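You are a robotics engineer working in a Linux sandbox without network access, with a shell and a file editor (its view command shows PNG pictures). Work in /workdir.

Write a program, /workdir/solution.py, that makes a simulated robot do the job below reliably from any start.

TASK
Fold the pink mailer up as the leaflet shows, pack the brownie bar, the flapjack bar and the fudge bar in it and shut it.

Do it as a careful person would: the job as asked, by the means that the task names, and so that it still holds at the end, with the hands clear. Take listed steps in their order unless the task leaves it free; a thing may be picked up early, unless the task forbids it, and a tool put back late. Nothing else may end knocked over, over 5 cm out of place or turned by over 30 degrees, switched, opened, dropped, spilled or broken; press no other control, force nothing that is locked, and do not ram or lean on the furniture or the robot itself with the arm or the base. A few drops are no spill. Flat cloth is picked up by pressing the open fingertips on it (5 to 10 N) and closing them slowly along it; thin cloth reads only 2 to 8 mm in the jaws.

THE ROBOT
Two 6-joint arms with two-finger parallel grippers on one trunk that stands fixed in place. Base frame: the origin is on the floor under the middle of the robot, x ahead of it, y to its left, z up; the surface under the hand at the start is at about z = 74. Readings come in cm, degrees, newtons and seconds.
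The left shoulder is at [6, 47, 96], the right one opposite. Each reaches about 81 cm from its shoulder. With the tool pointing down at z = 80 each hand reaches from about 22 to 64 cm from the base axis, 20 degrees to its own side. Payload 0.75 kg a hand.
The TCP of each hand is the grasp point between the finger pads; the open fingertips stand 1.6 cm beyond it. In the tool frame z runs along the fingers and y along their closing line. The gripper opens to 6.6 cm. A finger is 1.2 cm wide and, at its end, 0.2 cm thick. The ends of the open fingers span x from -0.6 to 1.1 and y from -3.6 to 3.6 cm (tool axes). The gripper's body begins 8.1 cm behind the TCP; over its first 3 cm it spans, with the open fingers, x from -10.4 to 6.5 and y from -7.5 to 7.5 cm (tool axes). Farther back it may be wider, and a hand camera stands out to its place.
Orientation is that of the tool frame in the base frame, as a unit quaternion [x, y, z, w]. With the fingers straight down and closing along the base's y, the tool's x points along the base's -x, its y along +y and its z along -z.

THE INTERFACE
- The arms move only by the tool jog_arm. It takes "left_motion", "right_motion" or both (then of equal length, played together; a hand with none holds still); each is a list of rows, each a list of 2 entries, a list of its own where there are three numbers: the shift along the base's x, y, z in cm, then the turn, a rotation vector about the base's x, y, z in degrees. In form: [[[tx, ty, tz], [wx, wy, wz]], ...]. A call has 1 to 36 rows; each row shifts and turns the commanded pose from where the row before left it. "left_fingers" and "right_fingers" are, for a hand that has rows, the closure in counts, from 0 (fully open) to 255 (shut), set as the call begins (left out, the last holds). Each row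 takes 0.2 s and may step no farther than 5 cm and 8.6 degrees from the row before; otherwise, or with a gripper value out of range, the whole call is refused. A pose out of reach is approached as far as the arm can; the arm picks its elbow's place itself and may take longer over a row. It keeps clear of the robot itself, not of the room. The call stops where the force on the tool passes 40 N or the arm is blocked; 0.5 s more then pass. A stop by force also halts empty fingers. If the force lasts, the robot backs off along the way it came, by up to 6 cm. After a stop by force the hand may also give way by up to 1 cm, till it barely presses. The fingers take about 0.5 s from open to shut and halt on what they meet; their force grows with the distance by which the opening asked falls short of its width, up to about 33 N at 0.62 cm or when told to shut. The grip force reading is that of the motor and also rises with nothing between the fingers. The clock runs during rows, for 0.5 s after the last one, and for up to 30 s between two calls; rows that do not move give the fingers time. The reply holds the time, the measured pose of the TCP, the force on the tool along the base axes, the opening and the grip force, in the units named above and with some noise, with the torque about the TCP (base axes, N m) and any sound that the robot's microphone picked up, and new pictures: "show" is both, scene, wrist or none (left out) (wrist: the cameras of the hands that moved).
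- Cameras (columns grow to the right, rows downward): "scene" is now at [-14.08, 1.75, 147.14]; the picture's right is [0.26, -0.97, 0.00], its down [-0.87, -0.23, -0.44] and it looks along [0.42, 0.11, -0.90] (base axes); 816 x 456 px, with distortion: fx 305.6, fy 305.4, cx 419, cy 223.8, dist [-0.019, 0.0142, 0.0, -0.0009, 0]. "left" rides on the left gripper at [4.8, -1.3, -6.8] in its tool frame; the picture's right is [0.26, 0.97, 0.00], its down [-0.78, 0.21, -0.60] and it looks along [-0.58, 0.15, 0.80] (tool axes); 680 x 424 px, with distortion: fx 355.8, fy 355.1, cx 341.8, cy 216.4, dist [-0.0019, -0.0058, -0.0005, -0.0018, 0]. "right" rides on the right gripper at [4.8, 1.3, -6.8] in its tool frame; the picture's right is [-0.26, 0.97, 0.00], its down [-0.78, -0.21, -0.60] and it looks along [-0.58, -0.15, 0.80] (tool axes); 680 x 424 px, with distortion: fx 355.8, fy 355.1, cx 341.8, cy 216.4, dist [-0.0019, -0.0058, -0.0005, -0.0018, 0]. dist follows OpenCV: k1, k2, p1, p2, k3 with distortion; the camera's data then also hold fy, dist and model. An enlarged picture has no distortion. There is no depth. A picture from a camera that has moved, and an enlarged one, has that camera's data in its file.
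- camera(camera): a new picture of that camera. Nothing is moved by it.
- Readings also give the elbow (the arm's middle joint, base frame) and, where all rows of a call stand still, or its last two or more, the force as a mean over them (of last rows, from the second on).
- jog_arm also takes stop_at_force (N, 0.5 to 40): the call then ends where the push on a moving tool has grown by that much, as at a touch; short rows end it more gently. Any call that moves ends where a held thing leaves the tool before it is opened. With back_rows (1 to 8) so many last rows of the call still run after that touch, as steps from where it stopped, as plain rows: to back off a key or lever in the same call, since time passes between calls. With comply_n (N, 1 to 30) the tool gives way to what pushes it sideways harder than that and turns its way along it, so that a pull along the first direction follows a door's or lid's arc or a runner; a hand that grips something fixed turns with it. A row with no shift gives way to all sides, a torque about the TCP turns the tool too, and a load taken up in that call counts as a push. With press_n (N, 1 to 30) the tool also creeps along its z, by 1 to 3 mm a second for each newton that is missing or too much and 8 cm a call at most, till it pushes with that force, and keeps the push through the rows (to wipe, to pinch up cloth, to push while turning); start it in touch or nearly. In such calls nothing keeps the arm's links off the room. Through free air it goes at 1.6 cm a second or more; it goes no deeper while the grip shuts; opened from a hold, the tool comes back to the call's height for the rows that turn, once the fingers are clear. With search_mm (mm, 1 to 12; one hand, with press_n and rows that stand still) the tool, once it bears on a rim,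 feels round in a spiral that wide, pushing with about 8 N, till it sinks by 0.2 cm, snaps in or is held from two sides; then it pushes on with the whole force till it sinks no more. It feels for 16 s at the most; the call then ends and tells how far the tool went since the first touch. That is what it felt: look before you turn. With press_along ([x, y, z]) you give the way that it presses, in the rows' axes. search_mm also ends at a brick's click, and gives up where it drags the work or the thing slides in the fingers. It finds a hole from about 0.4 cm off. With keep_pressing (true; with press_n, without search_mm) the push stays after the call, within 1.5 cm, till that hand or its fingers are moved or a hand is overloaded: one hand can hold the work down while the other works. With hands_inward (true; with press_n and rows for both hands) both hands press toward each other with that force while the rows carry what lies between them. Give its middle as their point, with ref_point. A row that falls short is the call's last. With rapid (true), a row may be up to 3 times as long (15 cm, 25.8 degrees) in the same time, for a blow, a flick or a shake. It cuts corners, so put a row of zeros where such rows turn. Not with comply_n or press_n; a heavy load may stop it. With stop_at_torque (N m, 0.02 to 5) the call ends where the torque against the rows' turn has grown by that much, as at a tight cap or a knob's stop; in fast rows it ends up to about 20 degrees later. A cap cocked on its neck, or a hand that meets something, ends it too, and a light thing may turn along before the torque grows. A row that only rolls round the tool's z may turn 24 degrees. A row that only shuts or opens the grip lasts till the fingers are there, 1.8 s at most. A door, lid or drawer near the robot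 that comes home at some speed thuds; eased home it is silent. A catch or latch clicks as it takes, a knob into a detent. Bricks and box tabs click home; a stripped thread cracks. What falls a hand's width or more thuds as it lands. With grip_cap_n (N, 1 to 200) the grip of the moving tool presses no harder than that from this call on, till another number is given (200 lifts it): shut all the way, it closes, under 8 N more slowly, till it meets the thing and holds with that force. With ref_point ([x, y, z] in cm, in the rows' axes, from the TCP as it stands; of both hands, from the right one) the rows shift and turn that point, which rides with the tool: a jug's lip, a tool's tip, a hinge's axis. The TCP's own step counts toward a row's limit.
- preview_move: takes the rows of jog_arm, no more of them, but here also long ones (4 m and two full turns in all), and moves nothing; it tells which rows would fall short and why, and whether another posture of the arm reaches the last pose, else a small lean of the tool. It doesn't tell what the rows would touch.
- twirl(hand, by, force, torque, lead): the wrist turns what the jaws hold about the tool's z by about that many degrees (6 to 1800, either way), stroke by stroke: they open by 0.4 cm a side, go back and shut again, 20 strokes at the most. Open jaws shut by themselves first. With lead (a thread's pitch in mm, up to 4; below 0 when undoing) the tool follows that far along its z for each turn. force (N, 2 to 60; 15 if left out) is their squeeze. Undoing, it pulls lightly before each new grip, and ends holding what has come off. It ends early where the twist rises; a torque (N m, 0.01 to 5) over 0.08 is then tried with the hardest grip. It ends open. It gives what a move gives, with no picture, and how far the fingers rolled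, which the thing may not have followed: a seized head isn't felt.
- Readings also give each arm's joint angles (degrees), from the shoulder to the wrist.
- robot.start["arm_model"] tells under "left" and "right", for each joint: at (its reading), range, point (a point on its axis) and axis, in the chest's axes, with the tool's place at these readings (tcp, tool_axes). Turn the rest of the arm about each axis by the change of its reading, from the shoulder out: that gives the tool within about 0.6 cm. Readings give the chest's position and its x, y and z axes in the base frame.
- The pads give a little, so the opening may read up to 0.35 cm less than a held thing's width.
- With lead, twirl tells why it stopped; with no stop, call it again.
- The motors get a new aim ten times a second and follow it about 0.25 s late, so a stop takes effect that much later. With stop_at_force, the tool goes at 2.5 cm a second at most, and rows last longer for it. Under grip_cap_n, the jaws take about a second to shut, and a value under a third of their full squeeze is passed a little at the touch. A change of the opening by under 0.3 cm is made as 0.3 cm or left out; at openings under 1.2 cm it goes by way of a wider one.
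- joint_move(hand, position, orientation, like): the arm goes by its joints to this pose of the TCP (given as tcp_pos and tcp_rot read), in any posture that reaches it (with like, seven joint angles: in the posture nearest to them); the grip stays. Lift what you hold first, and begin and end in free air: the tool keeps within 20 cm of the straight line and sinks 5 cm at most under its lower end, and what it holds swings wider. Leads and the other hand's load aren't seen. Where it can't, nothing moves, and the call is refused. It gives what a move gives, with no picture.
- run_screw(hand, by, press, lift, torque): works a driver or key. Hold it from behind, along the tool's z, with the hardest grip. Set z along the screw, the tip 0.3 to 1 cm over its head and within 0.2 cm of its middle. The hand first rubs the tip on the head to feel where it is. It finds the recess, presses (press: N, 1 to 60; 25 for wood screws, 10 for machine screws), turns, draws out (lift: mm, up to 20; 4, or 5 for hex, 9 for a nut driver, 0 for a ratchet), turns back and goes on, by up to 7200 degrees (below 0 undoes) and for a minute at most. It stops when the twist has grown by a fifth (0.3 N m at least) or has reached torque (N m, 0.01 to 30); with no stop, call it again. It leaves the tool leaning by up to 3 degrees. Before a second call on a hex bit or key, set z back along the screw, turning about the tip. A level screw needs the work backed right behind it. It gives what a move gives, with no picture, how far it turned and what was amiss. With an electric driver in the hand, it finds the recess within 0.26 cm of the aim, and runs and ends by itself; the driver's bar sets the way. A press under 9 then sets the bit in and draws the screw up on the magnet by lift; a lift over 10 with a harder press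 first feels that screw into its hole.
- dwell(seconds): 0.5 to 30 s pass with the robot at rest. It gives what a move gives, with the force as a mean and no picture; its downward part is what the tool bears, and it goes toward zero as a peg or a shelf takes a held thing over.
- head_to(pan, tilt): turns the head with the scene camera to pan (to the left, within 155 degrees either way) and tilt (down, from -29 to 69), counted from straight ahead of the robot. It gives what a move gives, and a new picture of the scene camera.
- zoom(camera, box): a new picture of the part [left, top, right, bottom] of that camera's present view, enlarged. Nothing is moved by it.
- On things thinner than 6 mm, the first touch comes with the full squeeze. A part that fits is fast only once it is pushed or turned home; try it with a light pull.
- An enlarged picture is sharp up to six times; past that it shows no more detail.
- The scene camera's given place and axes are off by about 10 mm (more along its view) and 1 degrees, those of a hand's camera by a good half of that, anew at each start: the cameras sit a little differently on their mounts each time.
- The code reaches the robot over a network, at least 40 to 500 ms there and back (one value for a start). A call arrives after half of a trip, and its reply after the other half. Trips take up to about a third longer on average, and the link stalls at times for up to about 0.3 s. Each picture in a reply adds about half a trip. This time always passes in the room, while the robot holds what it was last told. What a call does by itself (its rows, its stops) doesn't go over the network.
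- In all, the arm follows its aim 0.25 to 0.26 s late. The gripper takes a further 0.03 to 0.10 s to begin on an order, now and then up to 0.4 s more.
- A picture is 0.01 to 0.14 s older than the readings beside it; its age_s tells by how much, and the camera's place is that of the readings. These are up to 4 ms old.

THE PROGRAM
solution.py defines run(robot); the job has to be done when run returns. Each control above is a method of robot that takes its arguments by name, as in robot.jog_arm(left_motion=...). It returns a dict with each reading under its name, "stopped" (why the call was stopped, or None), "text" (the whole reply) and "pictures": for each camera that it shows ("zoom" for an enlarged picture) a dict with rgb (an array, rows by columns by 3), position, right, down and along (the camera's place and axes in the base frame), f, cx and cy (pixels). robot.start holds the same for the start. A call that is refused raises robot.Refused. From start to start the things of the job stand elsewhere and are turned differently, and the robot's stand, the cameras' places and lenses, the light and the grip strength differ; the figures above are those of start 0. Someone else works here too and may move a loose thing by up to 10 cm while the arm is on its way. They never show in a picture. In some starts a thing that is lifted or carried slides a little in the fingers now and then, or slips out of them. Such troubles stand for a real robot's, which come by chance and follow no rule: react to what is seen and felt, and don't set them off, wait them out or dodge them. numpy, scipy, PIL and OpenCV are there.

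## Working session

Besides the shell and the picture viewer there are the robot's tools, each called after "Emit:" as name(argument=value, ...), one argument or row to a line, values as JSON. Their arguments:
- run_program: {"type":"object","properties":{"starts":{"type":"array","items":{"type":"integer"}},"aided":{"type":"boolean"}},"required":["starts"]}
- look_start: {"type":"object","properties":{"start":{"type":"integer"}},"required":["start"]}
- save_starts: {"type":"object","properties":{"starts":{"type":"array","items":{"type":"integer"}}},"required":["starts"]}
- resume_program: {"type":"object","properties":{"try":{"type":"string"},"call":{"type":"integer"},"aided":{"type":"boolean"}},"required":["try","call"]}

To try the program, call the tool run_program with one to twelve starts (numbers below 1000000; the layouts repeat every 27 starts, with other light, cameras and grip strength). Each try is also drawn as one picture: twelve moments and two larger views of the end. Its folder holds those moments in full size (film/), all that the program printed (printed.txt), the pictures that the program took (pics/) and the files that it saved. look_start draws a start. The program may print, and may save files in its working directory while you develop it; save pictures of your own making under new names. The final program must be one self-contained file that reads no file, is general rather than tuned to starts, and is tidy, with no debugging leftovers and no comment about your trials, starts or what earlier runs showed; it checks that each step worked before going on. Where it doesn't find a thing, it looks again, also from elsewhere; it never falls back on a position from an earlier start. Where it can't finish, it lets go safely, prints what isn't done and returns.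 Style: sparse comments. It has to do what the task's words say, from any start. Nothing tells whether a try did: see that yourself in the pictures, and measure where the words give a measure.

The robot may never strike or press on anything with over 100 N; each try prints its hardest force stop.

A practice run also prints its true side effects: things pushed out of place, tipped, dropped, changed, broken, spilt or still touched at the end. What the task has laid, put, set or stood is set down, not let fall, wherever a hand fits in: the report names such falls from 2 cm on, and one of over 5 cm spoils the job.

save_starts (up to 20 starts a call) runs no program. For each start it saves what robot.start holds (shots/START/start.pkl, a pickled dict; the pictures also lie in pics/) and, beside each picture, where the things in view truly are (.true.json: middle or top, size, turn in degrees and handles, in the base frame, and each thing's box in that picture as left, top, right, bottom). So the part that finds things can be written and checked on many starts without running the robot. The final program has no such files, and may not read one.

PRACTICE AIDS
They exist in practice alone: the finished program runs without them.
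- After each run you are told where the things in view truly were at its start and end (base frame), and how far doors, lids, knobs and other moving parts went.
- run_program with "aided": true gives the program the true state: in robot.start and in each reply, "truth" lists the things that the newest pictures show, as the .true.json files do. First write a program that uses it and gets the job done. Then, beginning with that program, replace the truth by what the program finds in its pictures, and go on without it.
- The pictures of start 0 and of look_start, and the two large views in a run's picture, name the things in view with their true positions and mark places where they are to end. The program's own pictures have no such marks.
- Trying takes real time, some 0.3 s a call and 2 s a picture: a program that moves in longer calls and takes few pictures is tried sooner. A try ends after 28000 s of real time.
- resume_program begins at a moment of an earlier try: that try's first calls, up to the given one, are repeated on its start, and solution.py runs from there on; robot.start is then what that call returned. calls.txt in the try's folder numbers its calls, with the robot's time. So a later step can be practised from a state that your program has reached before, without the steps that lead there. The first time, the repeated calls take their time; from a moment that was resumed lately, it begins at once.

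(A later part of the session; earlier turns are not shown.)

```bash
cd /workdir/dev; cat p3_motion.py p4_survey.py
```

```text
# ---------------------------------------------------------------- moving

ARM_SPREAD = vec(1.5, 1.5, 2.0, 4.0, 3.0, 4.0, 0.3, 0.3, 0.3, 0.4, 0.4, 0.4)
GIVE = vec(0.7, 0.2, 0.19, 0.7, 0.38, 2.0)
REACH = 59.8
PARK = vec(16, -28, 120)


class Pose:
    """A place and axes for the fingertips, and the force with which they are to push there."""

    def __init__(self, at, axes, push=(0, 0, 0)):
        self.at, self.axes, self.push = np.asarray(at, float), axes, np.asarray(push, float)

    def toward(self, other, share):
        return Pose(self.at + share * (other.at - self.at), turn(share * turn_of(other.axes @ self.axes.T)) @ self.axes,
                    self.push + share * (other.push - self.push))

    def shifted(self, by, push=(0, 0, 0)):
        return Pose(self.at + by, self.axes, push)

    def distance(self, other):
        return np.linalg.norm(other.at - self.at) + np.linalg.norm(turn_of(other.axes @ self.axes.T)) / 10

    def rows_to(self, other, step):
        return int(np.ceil(max(np.linalg.norm(other.at - self.at) / step, np.linalg.norm(other.push - self.push) / 4,
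                               np.linalg.norm(turn_of(other.axes @ self.axes.T)) / min(3 * step + 1, 6.5), 0.1)))


class Arm:
    """One arm. Its poses are those of the point between the ends of the fingers, as they truly lie.

    errors holds the joints' offsets, a shift of the shoulder and a turn of the camera on its mount.
    """

    def __init__(self, hand, start):
        self.hand, self.side = hand, SIDE[hand]
        self.errors = self.calibrated = np.zeros(12)
        self.lag = np.c_[np.zeros(6), vec(0, 0.15, 0.15, 0, 0, 0), vec(0.35, 0.55, 0.35, 0.15, 0.15, 0.2)]
        self.lag_spread = np.array([np.diag([0.2, 0.04, 0.15]) ** 2] * 6)
        self.travel = 0.0
        self.mount = None
        self.read(start)
        self.settle()

    def read(self, reply):
        if self.hand + '_tcp_pos' in reply:
            self.tcp = vec(*reply[self.hand + '_tcp_pos']), Rotation.from_quat(reply[self.hand + '_tcp_rot']).as_matrix()
            self.joints = inverse(self.hand, *self.tcp, np.delete(reply[self.hand + '_joint angles'], 2))
            self.width = reply[self.hand + '_grip_width']
            self.squeeze = reply[self.hand + '_grip_force']
            self.force = vec(*reply[self.hand + '_contact_force'])

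    def settle(self):
        """Takes the measured pose as the commanded one."""
        self.aim, self.wanted, self.drag, self.push = self.tcp, self.joints, np.zeros(6), np.zeros(3)

    def pose_at(self, joints, errors=None):
        errors = self.errors if errors is None else errors
        p, R = forward(self.hand, joints + errors[:6])[:2]
        return p + R @ TIP + errors[6:9], R

    def stretch(self, pose):
        """How far from the shoulder the wrist has to be."""
        return np.linalg.norm(pose.at - self.errors[6:9] - pose.axes @ (TIP + vec(0, 0, HAND)) - vec(6, 47 * self.side, 96))

    def joints_for(self, pose, near):
        if self.stretch(pose) > REACH:
            raise Trouble(f'the {self.hand} hand does not reach {pose.at.round(1)}')
        p = pose.at - self.errors[6:9] - pose.axes @ TIP
        return inverse(self.hand, p, pose.axes, near + self.errors[:6]) - self.errors[:6]

    def posture_for(self, path):
        """The room that the wrist's joints have along a path, and the joint angles for its first pose that give the most."""
        def room(joints):
            least = 12
            for a, b in zip(path, path[1:] + path[-1:]):
                for share in np.linspace(0, 1, a.rows_to(b, 3) + 1):
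                    q = joints = self.joints_for(a.toward(b, share), joints)
                    least = min(least, 172 - abs(q[3]), 172 - abs(q[5]), 2 * abs(q[4] + self.errors[4]) - 20, 122 - q[4], 101 + q[4])
            return least + 2 * (joints[4] * self.wanted[4] > 0)

        true = self.joints_for(path[0], self.wanted) + self.errors[:6]
        flipped = true * vec(1, 1, 1, 1, -1, 1) + vec(0, 0, 0, 180, 0, 180)
        return max(((room(q), q) for q in wrap(np.array([true, flipped]) - self.errors[:6])), key=lambda choice: choice[0])

    def lens_at(self, joints, errors=None):
        errors = self.errors if errors is None else errors
        p, R = self.pose_at(joints, errors)
        R = R @ turn(errors[9:])
        return self.mount.placed(p + R @ (self.mount.position - TIP), R @ self.mount.axes)

    @property
    def pose(self):
        return Pose(*self.pose_at(self.joints))

    @property
    def goal(self):
        return Pose(*self.pose_at(self.wanted), self.push)

    @property
    def parked(self):
        return np.abs(self.wanted[:3] - PARK).max() < 3

    def lag_causes(self, joints):
        """What a joint trails its command by: something of its own, the weight on it and friction."""
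        return np.c_[np.ones(6), weight_torque(self.hand, joints), -self.drag]

    def learn_lag(self):
        """Improves the estimate of the lag from where a move through free air has ended."""
        causes = self.lag_causes(self.wanted)
        miss = self.joints - inverse(self.hand, *self.aim, self.wanted) - (causes * self.lag).sum(1)
        self.lag_spread[:, 0, 0] += min(0.0006 * self.travel, 0.02)
        self.travel = 0.0
        for j, cause in enumerate(causes):
            noise = (0.08 if j < 3 else 0.15) + 0.5 * (abs(self.drag[j]) < 1)
            gain = self.lag_spread[j] @ cause / (cause @ self.lag_spread[j] @ cause + noise ** 2)
            self.lag[j] += gain * np.clip(miss[j], -1, 1)
            self.lag_spread[j] -= np.outer(gain, cause @ self.lag_spread[j])

    def row(self, pose):
        """The row that leads on to this pose, with a lead in each joint that makes up for its lag."""
        joints = self.joints_for(pose, self.wanted)
        self.drag = np.clip(self.drag + (joints - self.wanted) / 0.12, -1, 1)
        self.travel += np.abs(joints - self.wanted).max()
        points, axes = forward(self.hand, joints)[2:]
        torque = (np.cross(pose.at - points, pose.push / 100) * axes).sum(1)
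        aim = forward(self.hand, joints - (self.lag_causes(joints) * self.lag).sum(1) + GIVE * torque)[:2]
        row = [(aim[0] - self.aim[0]).tolist(), turn_of(aim[1] @ self.aim[1].T).tolist()]
        self.aim, self.wanted, self.push = aim, joints, pose.push
        return row


def closure(width):
    return int(round(np.clip(255 * (1 - width / OPEN), 0, 255)))


class Rig:
    """The robot with both arms."""

    def __init__(self, robot):
        self.robot = robot
        self.arms = {hand: Arm(hand, robot.start) for hand in SIDE}
        self.clicks = 0

    def call(self, name, **arguments):
        reply = getattr(self.robot, name)(**arguments)
        for arm in self.arms.values():
            arm.read(reply)
        self.clicks += str(reply.get('heard')).count('click')
        return reply

    def jump(self, arm, joints):
        """Goes by the joints, after which the commanded pose is known exactly. A refused way is tried in two parts."""
        p, R = forward(arm.hand, joints)[:2]
        try:
            self.call('joint_move', hand=arm.hand, position=p.tolist(), orientation=Rotation.from_matrix(R).as_quat().tolist(),
                      like=np.insert(joints, 2, 0).tolist())
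        except self.robot.Refused as refusal:
            print('   !! refused', arm.hand, arm.wanted.round(), joints.round())
            if np.abs(joints - arm.wanted).max() < 25:
                raise Trouble(str(refusal))
            self.jump(arm, 0.45 * arm.wanted + 0.55 * joints)
            self.jump(arm, joints)
        arm.aim, arm.wanted, arm.drag, arm.push = (p, R), joints, np.zeros(6), np.zeros(3)

    def park(self, arm):
        if not arm.parked:
            self.jump(arm, np.r_[PARK, arm.wanted[3:]])

    def park_both(self):
        for arm in self.arms.values():
            self.park(arm)

    def go(self, arm, path):
        """Goes to where a path begins. Where the wrist has to turn far, it does so out at the side."""
        joints = arm.posture_for(path)[1]
        if np.abs(joints - arm.wanted)[3:].max() > 60:
            self.park(arm)
            self.jump(arm, np.r_[PARK, joints[3:]])
        self.jump(arm, joints)

    def regain(self, goals):
        """Takes up these poses again after a stop, which has reset what both hands are told."""
        for arm, goal in goals.items():
            arm.row(goal.shifted(np.zeros(3)))
            self.jump(arm, inverse(arm.hand, *arm.aim, arm.wanted))
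        self.move({arm: [goal] for arm, goal in goals.items()})

    def move(self, paths, step=3.0, widths=None, rest=0, free=False, show=None, holding=False, **options):
        """Leads each arm through its list of poses; the lists are of one length and played together."""
        poses = {arm: [] for arm in paths}
        last = {arm: arm.goal for arm in paths}
        for leg in zip(*paths.values()):
            leg = dict(zip(paths, leg))
            n = max(last[arm].rows_to(leg[arm], step) for arm in paths)
            for arm in paths:
                poses[arm] += [last[arm].toward(leg[arm], (k + 1) / n) for k in range(n)]
            last = leg
        for arm in paths:
            poses[arm] += [last[arm]] * rest
        fingers = {arm.hand + '_fingers': closure(width) for arm, width in (widths or {}).items()}
        first, count = 0, len(next(iter(poses.values())))
        while first < count:
            rows = {arm.hand + '_motion': [arm.row(pose) for pose in poses[arm][first:first + 36]] for arm in paths}
            pictures = {'show': show} if show and first + 36 >= count else {}
            try:
                reply = self.call('jog_arm', **rows, **fingers, **pictures, **options)
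            except self.robot.Refused as refusal:
                reply = {'stopped': str(refusal)}
            if reply['stopped'] or any('out of reach' in key for key in reply):
                idle = {arm: arm.goal for arm in self.arms.values() if arm not in paths and not arm.parked and reply['stopped']}
                for arm in (*paths, *idle):
                    arm.settle()
                if holding or 'left the tool' not in (reply['stopped'] or ''):
                    raise Trouble(reply['stopped'] or 'a hand fell short of its goal')
                first += min(range(min(36, count - first)), key=lambda k: sum(arm.pose.distance(poses[arm][first + k]) for arm in paths))
                self.regain({arm: poses[arm][first] for arm in paths} | idle)
            else:
                first += 36
        for arm in paths if free else ():
            arm.learn_lag()
        return reply


# ---------------------------------------------------------------- finding things

FIRST_VIEWS = ((3, 14, 18, 0, 10, -25), (4, 14, 11, 8, 20, 10), (8, 16, 9, 0, 5, 60))
CLOSE_VIEWS = ((6, 12, 8, -15, 0, -60), (8, 26, 8, 20, 50, -110), (16, 13, 8, 15, 0, -90), (7, 22, 8, -10, 55, 30),
               (14, 12, 8, 10, 0, 75), (23, 18, 8, -25, 55, 135))
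SCENE_SPREAD = vec(1, 1, 1.5, 1, 1, 1)
DRIFT_SPREAD = vec(0.06, 0.06, 0.06, 0.15, 0.15, 0.15)


def leaning(x, y, roll=0):
    """Tool axes with the wrist leaning by x away from the robot and by y to the left."""
    return rx(-y) @ ry(x) @ rz(roll) @ DOWN


class Bench(Rig):
    """The robot and what it knows of the table."""

    def __init__(self, robot):
        super().__init__(robot)
        self.mailer = Mailer(32, 0, 0)
        self.seen_folds = self.mailer.folds
        self.scene, self.scene_error = None, np.zeros(6)
        self.views, self.lays = [], []

    def find_mounts(self, pictures):
        for arm in self.arms.values():
            picture, (p, R) = Picture(pictures[arm.hand]), arm.tcp
            arm.mount = fit_mount(picture, picture.lens.placed((picture.lens.position - p) @ R, R.T @ picture.lens.axes))[0]

    def overview(self, pan=0):
        """A picture of the whole table with the arms out of the way."""
        self.park_both()
        picture = Picture(self.call('head_to', pan=pan, tilt=48)['pictures']['scene'])
        self.scene = picture.lens
        picture.lens = picture.lens.nudged(self.scene_error)
        return picture

    def mailer_view(self):
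        """An enlarged picture of the mailer from the head's camera."""
        pixels, size = self.scene.nudged(self.scene_error).project(np.concatenate(list(self.mailer.outlines().values()))), vec(816, 456)
        half = size * np.clip(((np.ptp(pixels, axis=0) / 2 + 14) / size).max(), 0.1, 0.5)
        middle = np.clip((pixels.min(0) + pixels.max(0)) / 2, half, size - half)
        picture = Picture(self.call('zoom', camera='scene', box=np.r_[middle - half, middle + half].round().tolist())['pictures']['zoom'])
        picture.lens = picture.lens.nudged(self.scene_error)
        return picture

    def find_mailer(self, shapes=({},)):
        """Searches the whole table for the mailer in one of these shapes."""
        for pan in (0, 25, -25):
            picture = self.overview(pan)
            found = [search_mailer(picture, self.mailer.changed(folds=shape), range(-90, 91, 5)) for shape in shapes]
            found = [place_mailer(picture, mailer, (3, 1.8, 0.8))[0] for score, mailer in found if score > 0.4]
            if found:
                self.mailer = max(found, key=Likeness(picture, 2))
                return self.overview() if pan else picture
        raise Trouble('the mailer is not to be seen')

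    def align_scene(self):
        """Brings the scene camera into line with the hands, by the flat blank that both have seen."""
        self.park_both()
        self.scene_error = np.zeros(6)
        picture = self.mailer_view()
        self.scene_error, counts = fit_rims([picture], lambda x: [(picture.lens.nudged(x), self.mailer)], self.scene_error,
                                            lambda x: x / SCENE_SPREAD, (4, 2.5, 1.4, 0.7, 0.35, 0.2))
        print('   scene', self.scene_error, counts)

    def survey(self, names=(), guesses=()):
        """Finds the mailer's place and the folds named from the head's camera. The guesses are other shapes that it may have."""
        self.park_both()
        shapes = [self.mailer.folds, *(self.mailer.folds | guess for guess in guesses), self.seen_folds]
        fits = []
        while len(fits) < 2 and all(doubt > 0.3 for doubt, _ in fits):
            if fits:
                self.find_mailer(shapes)
            picture = self.mailer_view()
            mailer = place_mailer(picture, self.mailer, (3, 1.5, 0.7))[0]
            mailer = max([mailer] + [mailer.changed(folds=shape) for shape in shapes], key=Likeness(picture, 4))
            standing = ['back'] * (mailer.folds['back'] > 20 and 'back' not in names)
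            self.mailer, (good, bad) = place_mailer(picture, match_folds(picture, mailer, [*standing, *names]), (0.5, 0.25))
            report(self, picture, [*standing, *names], good, bad)
            fits.append(((bad + 10) / (good + 1), self.mailer))
        doubt, self.mailer = min(fits, key=lambda fit: fit[0])
        if doubt > 0.6:
            raise Trouble('the mailer does not look as it should')
        self.seen_folds = self.mailer.folds

    def check_place(self):
        picture = self.mailer_view()
        good, bad = agreement(picture, picture.lens, self.mailer, 1.0)
        print('   place', good, bad)
        if bad > 0.4 * good + 5:
            raise Trouble('the mailer has moved')

    def calibrate(self, stances, reaches):
        """Finds the arms' errors and the flat blank's exact place from all the hands' pictures of it."""
        arms, views, lays = list(self.arms.values()), list(self.views), self.lays + [self.mailer]
        for n in range(len(stances)):
            paths = {}
            for k, arm in enumerate(arms):
                x, y, z, pitch, lean, roll = stances[n - k]
                at = vec(max(self.mailer.x + x, 33), np.clip(self.mailer.y, -5, 5) + arm.side * y, TABLE + z)
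                paths[arm] = [Pose(at + vec(0, arm.side * k, 2 * k), leaning(pitch, arm.side * lean, arm.side * roll)) for k in (1.5, 0)]
                self.go(arm, paths[arm])
            reply = self.move(paths, rest=1, free=True, show='wrist')
            views += [(k, len(lays) - 1, arm.joints, Picture(reply['pictures'][arm.hand])) for k, arm in enumerate(arms)]

        def model(x):
            return [(arms[k].lens_at(joints, x[12 * k:12 * k + 12]), lays[n].changed(x[24 + 3 * n:])) for k, n, joints, _ in views]

        spread = np.r_[ARM_SPREAD, ARM_SPREAD, [2.5, 2.5, 3] * len(lays)]
        x = np.r_[arms[0].calibrated, arms[1].calibrated, [0, 0, 0] * len(lays)]
        x, (good, bad) = fit_rims([view[3] for view in views], model, x, lambda x: x / spread, reaches)
        print('   calib', x, good, bad, [tuple(agreement(v[3], *m).astype(int).tolist()) for v, m in zip(views, model(x))])
        if good < 100 or bad > 0.2 * good:
            raise Trouble("the hands' pictures of the blank do not agree")
        self.views, self.lays = views, [lay.changed(x[24 + 3 * n:]) for n, lay in enumerate(lays)]
        self.mailer = self.lays[-1]
        for k, arm in enumerate(arms):
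            arm.errors = arm.calibrated = x[12 * k:12 * k + 12]
        self.align_scene()

    def look(self, reply, moved=0.3, folds=()):
        """Corrects the mailer's place and the folds named by the hands' pictures."""
        arms = [arm for arm in self.arms.values() if arm.hand in reply['pictures'] and arm.width > 5]
        pictures = [Picture(reply['pictures'][arm.hand]) for arm in arms]
        n = 6 * len(arms)

        def mailer(x):
            return self.mailer.changed(x[n:n + 3], {name: self.mailer.folds[name] + a for name, a in zip(folds, x[n + 3:])})

        def errors(x, k):
            return arms[k].calibrated + np.r_[np.zeros(6), x[6 * k:6 * k + 6]]

        def model(x):
            folded = mailer(x)
            return [(arm.lens_at(arm.joints, errors(x, k)), folded) for k, arm in enumerate(arms)]

        spread = np.r_[np.tile(DRIFT_SPREAD, len(arms)), moved, moved, 3 * moved, [15] * len(folds)]
        x, (good, bad) = fit_rims(pictures, model, np.zeros(len(spread)), lambda x: x / spread, (2.5, 1.4, 0.7, 0.35, 0.15))
        for arm, picture, (lens, m) in zip(arms, pictures, model(x)): draw(picture, lens, m, 'fit_' + arm.hand)
        print('   look', x[n:n + 3], (int(good), int(bad)), {k: round(float(mailer(x).folds[k]), 1) for k in folds}, vec(mailer(x).x, mailer(x).y, mailer(x).yaw))
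        if bad > good + 5:
            raise Trouble('the mailer is not where it was')
        for k, arm in enumerate(arms):
            arm.errors = errors(x, k)
        self.mailer = mailer(x)
```

```bash
cd /workdir/dev; cat p5_fold.py p6_walls.py
```

```text
# ---------------------------------------------------------------- handling card

EX, EY, UP = np.eye(3)
FINGER = 0.16
PRY_TRIES = ((-1.3, 0.3), (-1.6, 0.25), (-1.0, 0.35), (-2.0, 0.3), (-1.3, 0.15), (-0.6, 0.4), (-1.5, 0.5), (-2.4, 0.3))
DRAG_SPOTS = ((0, 20), (4, 20), (4, 13), (0, 13), (4, 7), (9, 13), (9, 7), (15, 7), (19, 12), (22, 7))
# Corners of the gripper's body, from the fingertips, in the tool's axes.
HULL = np.array([(x, s * y, z) for s in (1, -1) for x, y, z in ((2, 7.5, -8.9), (-2.5, 7.5, -8.9), (6.5, 2.9, -9.1), (-10.4, 2.1, -10.6),
                                                                 (-10.4, 2.1, -15))])


def awkwardness(arm, pose, reach):
    """How far a pose overstretches the arm or brings the hand's body near the table, the robot's plate or the leaflet."""
    x, _, z = (pose.at + HULL @ pose.axes.T).T
    excess = vec(arm.stretch(pose) - reach, TABLE + 3 - z.min(), np.minimum(19.5 - x, 86 - z).max(), (x.max() - 55) / 10)
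    return 3 * excess.clip(0).sum()


def swung(start, toward, angle):
    """The direction start, turned by this angle toward a direction square to it."""
    return start * cosd(angle) + toward * sind(angle)


class Folder(Bench):

    def at(self, point, axes, push=(0, 0, 0), mailer=None):
        mailer = mailer or self.mailer
        return Pose(mailer.to_base(point), mailer.axes @ axes, mailer.axes @ vec(*push))

    def finger_at(self, point, axes, which, width=OPEN, push=(0, 0, 0)):
        """The pose that brings the end of the finger on the side which to this point."""
        return self.at(point - axes[:, 1] * np.sign(axes[:, 1] @ which) * (width + FINGER) / 2, axes, push)

    def on_panel(self, name, point, axes, folds=None):
        """A pose that is given in the flat blank, carried along with a panel."""
        R, t = self.mailer.changed(folds=folds).frames()[name]
        return Pose(t + R @ vec(*point), R @ axes)

    def fold(self, angles):
        self.mailer = self.mailer.changed(folds=angles)

    def backed_off(self, pose, by):
        """Poses that lead back along the fingers, and then away from the standing lid or the robot's plate."""
        back = pose.shifted(-by * pose.axes[:, 2])
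        x, y, z = self.mailer.from_base(back.at)
        away = vec(-3, 0, 1) * (self.mailer.folds['back'] > 60 and x > -4 and z > 4) + vec(2, 0, 6) * (back.at[0] < 30 and z < 12)
        return [back, back.shifted(away)]

    def approach(self, paths, widths, off=5.0, show='wrist'):
        """Brings each hand along its fingers to where its path begins, and takes pictures there."""
        leads = {arm: self.backed_off(path[0], off)[::-1] + path[:1] for arm, path in paths.items()}
        for arm, path in paths.items():
            self.go(arm, leads[arm] + path[1:])
        return self.move({arm: lead[1:] for arm, lead in leads.items()}, widths=widths, rest=1, free=True, show=show, grip_cap_n=200)

    def withdraw(self, *arms, by=6.0, **options):
        return self.move({arm: [arm.goal.shifted(np.zeros(3)), *self.backed_off(arm.goal, by)] for arm in arms}, **options)

    def hovering(self, spots):
        return {arm: [self.at((*point, 2.5), axes)] for arm, (point, axes) in spots.items()}

    def press(self, spots, force=12):
        """Presses each hand's shut fingers on its spot, given as a point and tool axes."""
        self.move({arm: [self.at((*point, 0.6), axes), self.at((*point, 0.1), axes), self.at((*point, 0.1), axes, -force * UP)]
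                   for arm, (point, axes) in spots.items()}, step=0.5)

    def let_go(self, *arms, by=7.0):
        """Takes pressing fingers straight up off the card, then away."""
        lifted = {arm: arm.goal.shifted(1.5 * UP) for arm in arms}
        self.move({arm: [arm.goal.shifted(np.zeros(3)), pose, pose, *self.backed_off(pose, by)] for arm, pose in lifted.items()})

    def drag(self, target, spots):
        """Slides the mailer over the table under both hands' fingertips."""
        def poses(share, z, force=0):
            there = self.mailer.changed(share * self.mailer.way_to(target))
            return {arm: self.at((*point, z), axes, -force * UP, there) for arm, (point, axes) in spots.items()}

        def paths(*stages):
            return {arm: [stage[arm] for stage in stages] for arm in spots}

        self.approach(paths(poses(0, 2.5), poses(0, 0), poses(1, 0)), dict.fromkeys(spots, 0), show=None)
        self.press(spots, 10)
        self.check_place()
        self.move(paths(*[poses(share, 0.1, 10) for share in np.linspace(0.2, 1, 5)]), step=1.2, rest=1)
        self.mailer = self.mailer.changed(self.mailer.way_to(target))
        self.let_go(*spots)

    def flat_spots(self, target):
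        """The two spots on the flat blank that lie farthest apart and stay handy while it is dragged."""
        def choices(arm):
            for (x, y), lean in itertools.product(DRAG_SPOTS, (0, 10, 20)):
                spot = (x, y * arm.side), self.mailer.axes.T @ leaning(0, lean * arm.side)
                path = [self.at((*spot[0], 0), spot[1], mailer=mailer) for mailer in (self.mailer, target)]
                room = arm.posture_for(path)[0] if max(map(arm.stretch, path)) < REACH else 0
                cost = 5 * sum(awkwardness(arm, pose, 56) for pose in path) + 2 * max(10 - room, 0) + 0.1 * lean
                yield cost, np.array([pose.at - 9 * pose.axes[:, 2] for pose in path]), spot

        def cost(pair):
            apart = pair[0][1] - pair[1][1]
            return pair[0][0] + pair[1][0] + 10 * (21 - apart[:, 1]).clip(0).sum() - np.linalg.norm(apart, axis=1).sum()

        pair = min(itertools.product(*map(choices, self.arms.values())), key=cost)
        return {arm: choice[2] for arm, choice in zip(self.arms.values(), pair)}

    def pry(self, arm, name, edge, out, axes, angle, enough):
        """Raises a flat panel a little: the jaws span it, close on its edge and roll about the inner finger."""
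        def pose(a, width=OPEN, z=0.0, force=0):
            roll = turn(np.cross(out, UP) * a)
            return self.at(vec(*edge, z) - (OPEN - gap) * out + roll @ out * width / 2, roll @ axes, -force * UP)

        tilt, gap = PRY_TRIES[0]
        self.look(self.approach({arm: [pose(tilt, z=6), pose(angle)]}, {arm: OPEN}, 3), 1.0, [name])
        holds = 0
        for tilt, gap in PRY_TRIES:
            if self.mailer.folds[name] >= enough or holds >= 3:
                return
            self.look(self.move({arm: [pose(tilt, z=1.8)]}, step=1.5, rest=1, free=True, show='wrist'))
            self.move({arm: [pose(tilt, z=0.8)]}, step=0.5, rest=1, free=True)
            self.move({arm: [pose(tilt), pose(tilt, force=20)]}, step=0.4)
            self.move({arm: [pose(tilt, force=20)]}, widths={arm: OPEN - gap - 0.8}, grip_cap_n=8, rest=2)
            span = arm.width
            angles = np.r_[np.arange(tilt, 3, 0.7), 4, 6, np.linspace(10, angle, 4)]
            self.move({arm: [pose(a, span, force=np.interp(a, (8, 20), (20, 12))) for a in angles]}, step=2)
            holds += arm.squeeze > 3 and arm.width > 5.9
            reply = self.move({arm: [pose(angles[-1], span), pose(angles[-1], span, 1.5), pose(tilt, z=7), pose(tilt, z=6)]},
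                              widths={arm: OPEN}, grip_cap_n=200, rest=1, show='wrist')
            self.look(reply, 1.0, [name])
        if self.mailer.folds[name] < enough:
            raise Trouble(f'the {name} would not come off the table')

    def hem(self, arm, name, along, stages, holds, seconds=0):
        """Sweeps a flap round its crease with one finger and squeezes it flat, from where it springs back to square.

        A stage gives the finger's place beyond the crease, above it and along it, the hand's slant and its opening.
        """
        parent, pivot, axis, _ = PANELS[name]
        out = np.cross(UP, vec(*axis, 0))
        upright = self.mailer.folds[parent] if parent == 'lid' else 88

        def pose(beyond, above, place, slant, width):
            axes = tool_axes(-swung(out, along, slant), UP)
            axes = axes @ rz(180 * (axes[:, 0] @ along > 0))
            lean = np.interp(above * (beyond > 0) + 4 * (beyond <= 0), (0, 4), (self.mailer.folds[parent], upright))
            finger = self.on_panel(parent, vec(*pivot, 0) + place * along + beyond * out + above * UP, axes, {parent: lean}).at
            square = self.mailer.changed(folds={parent: upright}).frames()[parent][0]
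            return Pose(finger - square[:, 2] * (width + FINGER) / 2, square @ axes)

        def sweep():
            return [pose(*stage) for stage in stages]

        stages = [(stages[0][0], stages[0][1] + 4.6 * sind(min(self.mailer.folds[name], 0)), *stages[0][2:]), *stages[1:]]
        self.approach({arm: [sweep()[0].shifted(-4 * sweep()[0].axes[:, 2])] + sweep()} | self.hovering(holds),
                      {arm: stages[0][-1]} | dict.fromkeys(holds, 0), 4, None)
        if holds:
            self.press(holds, 15)
        for width, group in itertools.groupby(stages, lambda stage: stage[-1]):
            self.move({arm: [pose(*stage) for stage in group]}, widths={arm: width}, step=1.0, rest=1, free=width == stages[0][-1])
            if width < 1 and seconds:
                self.call('dwell', seconds=seconds)
        self.fold({name: 92})
        self.withdraw(arm, by=12, step=1.5)
        if holds:
            self.let_go(*holds)


# ---------------------------------------------------------------- the front and back walls

def carried(pose, before, after, name):
    """Where a pose gets to that rides on a panel while the mailer changes."""
    (R0, t0), (R1, t1) = before.frames()[name], after.frames()[name]
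    return Pose(t1 + R1 @ R0.T @ (pose.at - t0), R1 @ R0.T @ pose.axes)


EAR_SWEEP = {
    'back': ((3.6, -1.8, 7.8, 42, 4.6), (4, 0, 7.6, 41, 4.6), (3.7, 1.7, 7.5, 38, 4.6), (3, 3, 7.7, 34, 4.6), (1.8, 3.8, 8.5, 30, 4.6),
             (0, 3.9, 9.6, 25, 4.6), (0, 3.8, 9.6, 25, 3.8), (-1.8, 3.5, 10.6, 21, 3.8), (-1.8, 0.25, 10.6, 21, 0.3),
             (-1.8, 6.0, 11, 21, OPEN), (-1.8, 7.0, 11.2, 21, OPEN), (-1.8, 6.0, 11.2, 21, OPEN)),
    'front': ((3.6, -2.0, 7.8, 42, 4.6), (4, 0, 7.6, 42, 4.6), (3.7, 1.7, 7.5, 42, 4.6), (3, 3, 7.5, 42, 4.6), (1.8, 3.8, 7.6, 42, 4.6),
              (0, 3.9, 8.0, 42, 4.6), (0, 3.8, 8.0, 42, 3.8), (-2.0, 3.5, 8.6, 42, 3.8), (-2.0, 0.25, 8.6, 42, 0.3),
              (-2.0, 5.4, 10.5, 42, OPEN), (-2.0, 7.9, 11.3, 42, OPEN), (-2.0, 6.0, 11.3, 42, OPEN)),
}
# The outer finger's way at a side wall: Y, Z, the hand's lean and its opening.
SIDE_SCOOP = ((24.8, 2.5, 50), (23.5, 0.2, 50), (21.8, 0.2, 50), (21.2, 2.9, 52), (19.6, 5.6, 54), (16.5, 7.7, 55), (13.2, 8.3, 55),
              (10.9, 8.3, 55), (9.7, 8.25, 52))
SIDE_CREASE = ((8, 8.2, 50), (7.4, 7.7, 48), (7.3, 7, 46), (7.3, 6.2, 46))
SIDE_LEAVE = ((7.8, 8.4, 46), (11, 11, 52), (18, 12, 58))
SIDE_RAISE = ((17.5, 3.2, 64, 4.6), (13, 3.3, 64, 4.6), (9.55, 4.3, 60, 4.6))
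SIDE_CLOSE = ((9.6, 4.2, 42, 4.6), (9.7, 4.0, 24, 4.6), (9.7, 3.0, 14, 3.8), (9.7, 1.6, 5, 2.9), (9.75, 1.2, 0, 2.9),
              (9.75, 1.3, 0, 2.1), (11.2, 2.7, 0, 2.1), (9.8, 2.4, 0, 0.9))


def side_folds(arm):
    return [f'{arm.hand} {name}' for name in ('outer', 'top', 'inner')]


class Walls(Folder):

    def behind_back(self, angle, u, y, slant, tilt, width):
        """The left hand's lower finger behind the back wall, u from its crease, coming in from the side."""
        back = swung(EX, UP, angle - 90)
        point = vec(6.1, y, CARD / 2) + u * swung(EX, UP, angle) + 0.08 * back
        return self.finger_at(point, ry(-angle) @ rz(-slant) @ leaning(0, 90 + tilt), back, width)

    def raise_back(self, target):
        left, right = self.arms.values()
        self.pry(left, 'left wing', (18.6, 14.35), EY, DOWN, 28, 7)
        hold = (0.8, -3), leaning(0, -35)

        def scoop():
            return [self.finger_at(vec(18.6, y, z), leaning(0, 55), EY) for y, z in ((16.5, 2.5), (15.2, 0.25), (13.3, 0.25), (11, 0.35))]

        def lift():
            return [self.behind_back(*stage, OPEN) for stage in ((3, 11.5, 10, 0, -33), (12, 9, 9.3, 5, -28), (20, 7.5, 8.6, 14, -22),
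                                                                 (30, 5.8, 8.4, 26, -14))]

        closing = ((38, 5.0, 8.6, 30, -7, 4.4), (45, 4.9, 8.9, 30, -2, 2.2), (50, 4.9, 9.4, 30, 0, 1.0), (54, 4.9, 10.2, 30, 0, 0))

        def swing(grip, start, angles):
            # The pinched ear is tilted back so that the hand's body stays off the table.
            stages = [start.changed(start.way_to(target) * ramp(max(angles[:k + 1]), 58, 100),
                                    {'back': angle, 'left back ear': -28 * ramp(angle, 122, 148)}) for k, angle in enumerate(angles)]
            return [carried(grip, start, stage, 'left back ear').shifted(0.15 * UP) for stage in stages]

        there, home = list(np.linspace(54, 151, 17)), list(np.linspace(145, 88, 10))
        plan = scoop() + lift() + swing(self.behind_back(*closing[-1]), self.mailer.changed(folds={'back': 54}), there)
        reply = self.approach({left: plan, right: [self.at((*hold[0], 2.5), hold[1])]}, {left: OPEN, right: 0})
        self.look(reply, 0.6, ['left wing'])
        self.press({right: hold}, 20)
        self.move({left: scoop()[1:] + lift()[:2]}, step=0.8, free=True)
        self.move({left: lift()[2:]}, step=1.0, free=True)
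        for stage in closing:
            self.fold({'back': stage[0]})
            self.move({left: [self.behind_back(*stage)]}, step=1.0, widths={left: stage[-1]}, rest=1, free=stage[-1] > 0)
        poses = swing(left.pose, self.mailer, there + home)
        self.let_go(right)
        self.park(right)
        self.move({left: poses[:len(there)]}, step=1.2, free=True, rest=1)
        self.mailer = self.mailer.changed(self.mailer.way_to(target), {'back': 151})
        self.call('dwell', seconds=30)
        self.move({left: poses[len(there):]}, step=1.2, free=True)
        self.fold({'back': 90, 'right back ear': -10, 'left wing': 2})
        self.move({left: [left.goal]}, widths={left: 3})
        self.withdraw(left, by=9)

    def raise_front(self, most=164):
        left, right = self.arms.values()
        self.pry(left, 'front', (-12.4, 4), -EX, leaning(0, 0, -90), 26, 7)
        holds = {right: ((2.6, -12), leaning(-5, -35))}

        def pose(angle, radius=5.0):
            point = vec(-6.1, 3, CARD / 2) + radius * swung(-EX, UP, angle) + 0.1 * swung(-EX, UP, angle - 90)
            return self.finger_at(point, leaning(-np.interp(angle, (20, 70), (25, 42)), 0, -90), -EX)

        def path():
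            return [pose(18, 7.3), pose(2, 7), pose(2.3, 5.9), pose(12, 5.3)] + [pose(a) for a in np.linspace(25, most, 12)]

        self.look(self.approach({left: path()} | self.hovering(holds), {left: OPEN, right: 0}), 0.6, ['front', 'back'])
        self.press(holds, 20)
        self.move({left: path()[1:6]}, step=0.8)
        self.move({left: path()[6:]}, step=1.2, rest=1, free=True)
        self.fold({'front': 152})
        self.call('dwell', seconds=25)
        self.move({left: path()[:9:-1] + [pose(86, 6), pose(86, 10)]}, step=1.5)
        self.fold({'front': 94, 'left front ear': -30, 'right front ear': -30})
        self.withdraw(left)
        self.let_go(right)

    def outer_spots(self, *arms):
        return {arm: ((0, 14 * arm.side), leaning(0, 30 * arm.side)) for arm in arms}

    def turn_ear(self, arm, holder, end):
        holds = self.outer_spots(holder)
        self.hem(arm, f'{arm.hand} {end} ear', EX if end == 'back' else -EX, EAR_SWEEP[end], holds)

    def square_wall(self, arm, end):
        """Turns the front or back wall upright by its ear."""
        path = [self.at((1.4 if end == 'back' else -1.6, 9.35 * arm.side, z), leaning(-33, 0)) for z in (7.5, 3.4)]
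        self.approach({arm: path}, {arm: 3.5}, show=None)
        self.move({arm: path[1:]}, step=1.5, free=True)
        self.move({arm: path[1:]}, widths={arm: 0}, grip_cap_n=12, rest=7)
        upright = carried(arm.pose, self.mailer, self.mailer.changed(folds={end: 94}), f'{arm.hand} {end} ear')
        self.move({arm: [upright.shifted(np.zeros(3), -3 * UP)]}, step=0.5, rest=2)
        self.move({arm: [upright]}, widths={arm: 2.5}, grip_cap_n=200, rest=2)
        self.fold({end: 90})
        self.withdraw(arm, by=8)

    def beside(self, arm, y, z, lean, width=OPEN, push=0):
        """The pose with the outer finger at this place in a side wall's cross section."""
        x, back = np.interp(lean, (15, 42), (-1.8, -3.3)), np.interp(lean, (15, 42), (-18, -8))
        return self.finger_at(vec(x, y * arm.side, z), leaning(back, lean * arm.side), arm.side * EY, width, -push * UP)

    def floor_spot(self, arm):
        return {arm: ((-1.2, 5.0 * arm.side), leaning(-8, 10 * arm.side, 90 * arm.side))}

    def crease_side(self, arm, holder):
        """Raises an outer wall against the ears and bends its top in, by a push close above the crease."""
        outer, top, inner = side_folds(arm)
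        flat = self.mailer.folds[outer] < 10
        if flat:
            self.pry(arm, inner, (-1.5, 22.6 * arm.side), arm.side * EY, leaning(0, 0, 180), 29, 7.5)

        def poses(stages):
            return [self.beside(arm, *stage) for stage in stages]

        holds = self.floor_spot(holder)
        reply = self.approach({arm: poses(SIDE_SCOOP + SIDE_CREASE + SIDE_LEAVE)} | self.hovering(holds), {arm: OPEN, holder: 0}, 6)
        self.look(reply, 0.6, [inner] * flat)
        self.press(holds, 20)
        self.move({arm: poses(SIDE_SCOOP)}, step=0.9, free=True)
        self.fold({outer: 90, top: 20, inner: 20})
        self.move({arm: poses(SIDE_CREASE)}, step=0.4, rest=1)
        self.fold({outer: 45, top: 40, inner: 15})
        self.move({arm: poses(SIDE_LEAVE)}, step=1.5, free=True)
        self.withdraw(arm)
        self.let_go(holder, by=9)

    def close_side(self, arm, holder):
        """Rolls an inner wall down between the jaws and pushes its tabs into their slots."""
        outer, top, inner = side_folds(arm)

        def poses(stages):
            return [self.beside(arm, *stage) for stage in stages]

        holds = self.floor_spot(holder)
        self.approach({arm: poses(SIDE_RAISE + SIDE_CLOSE)} | self.hovering(holds), {arm: SIDE_RAISE[0][3], holder: 0}, 6, None)
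        self.press(holds, 20)
        self.move({arm: poses(SIDE_RAISE)}, step=1.2, free=True)
        if self.mailer.folds[outer] < 75:
            self.clicks = 0
        self.fold({outer: 90})
        for width, stages in itertools.groupby(SIDE_CLOSE, lambda stage: stage[3]):
            if width == SIDE_CLOSE[-1][3]:
                self.let_go(holder, by=9)
                self.park(holder)
            self.move({arm: poses(stages)}, widths={arm: width}, step=np.interp(width, (2.1, 2.9), (0.25, 0.8)))
            peek(self)
            self.fold({top: 90, inner: 90})
        self.move({arm: poses([(9.75, 2.4, 0, 0.6)])}, widths={arm: 0}, rest=5, grip_cap_n=14)
        peek(self)
        for force in (8, 13, 18, 23, 28):
            if self.clicks < 2 and arm.width < 0.85:
                self.move({arm: poses([(9.75, 1.9, 0, 0.6, force)])}, step=0.2)
        self.move({arm: [arm.pose]})
        self.move({arm: poses([(10.25, 2.4, 0, 1.6)])}, widths={arm: 1.6}, grip_cap_n=200)
        self.move({arm: poses([(12, 3, 0)])}, widths={arm: OPEN})
        self.withdraw(arm, by=9)
```

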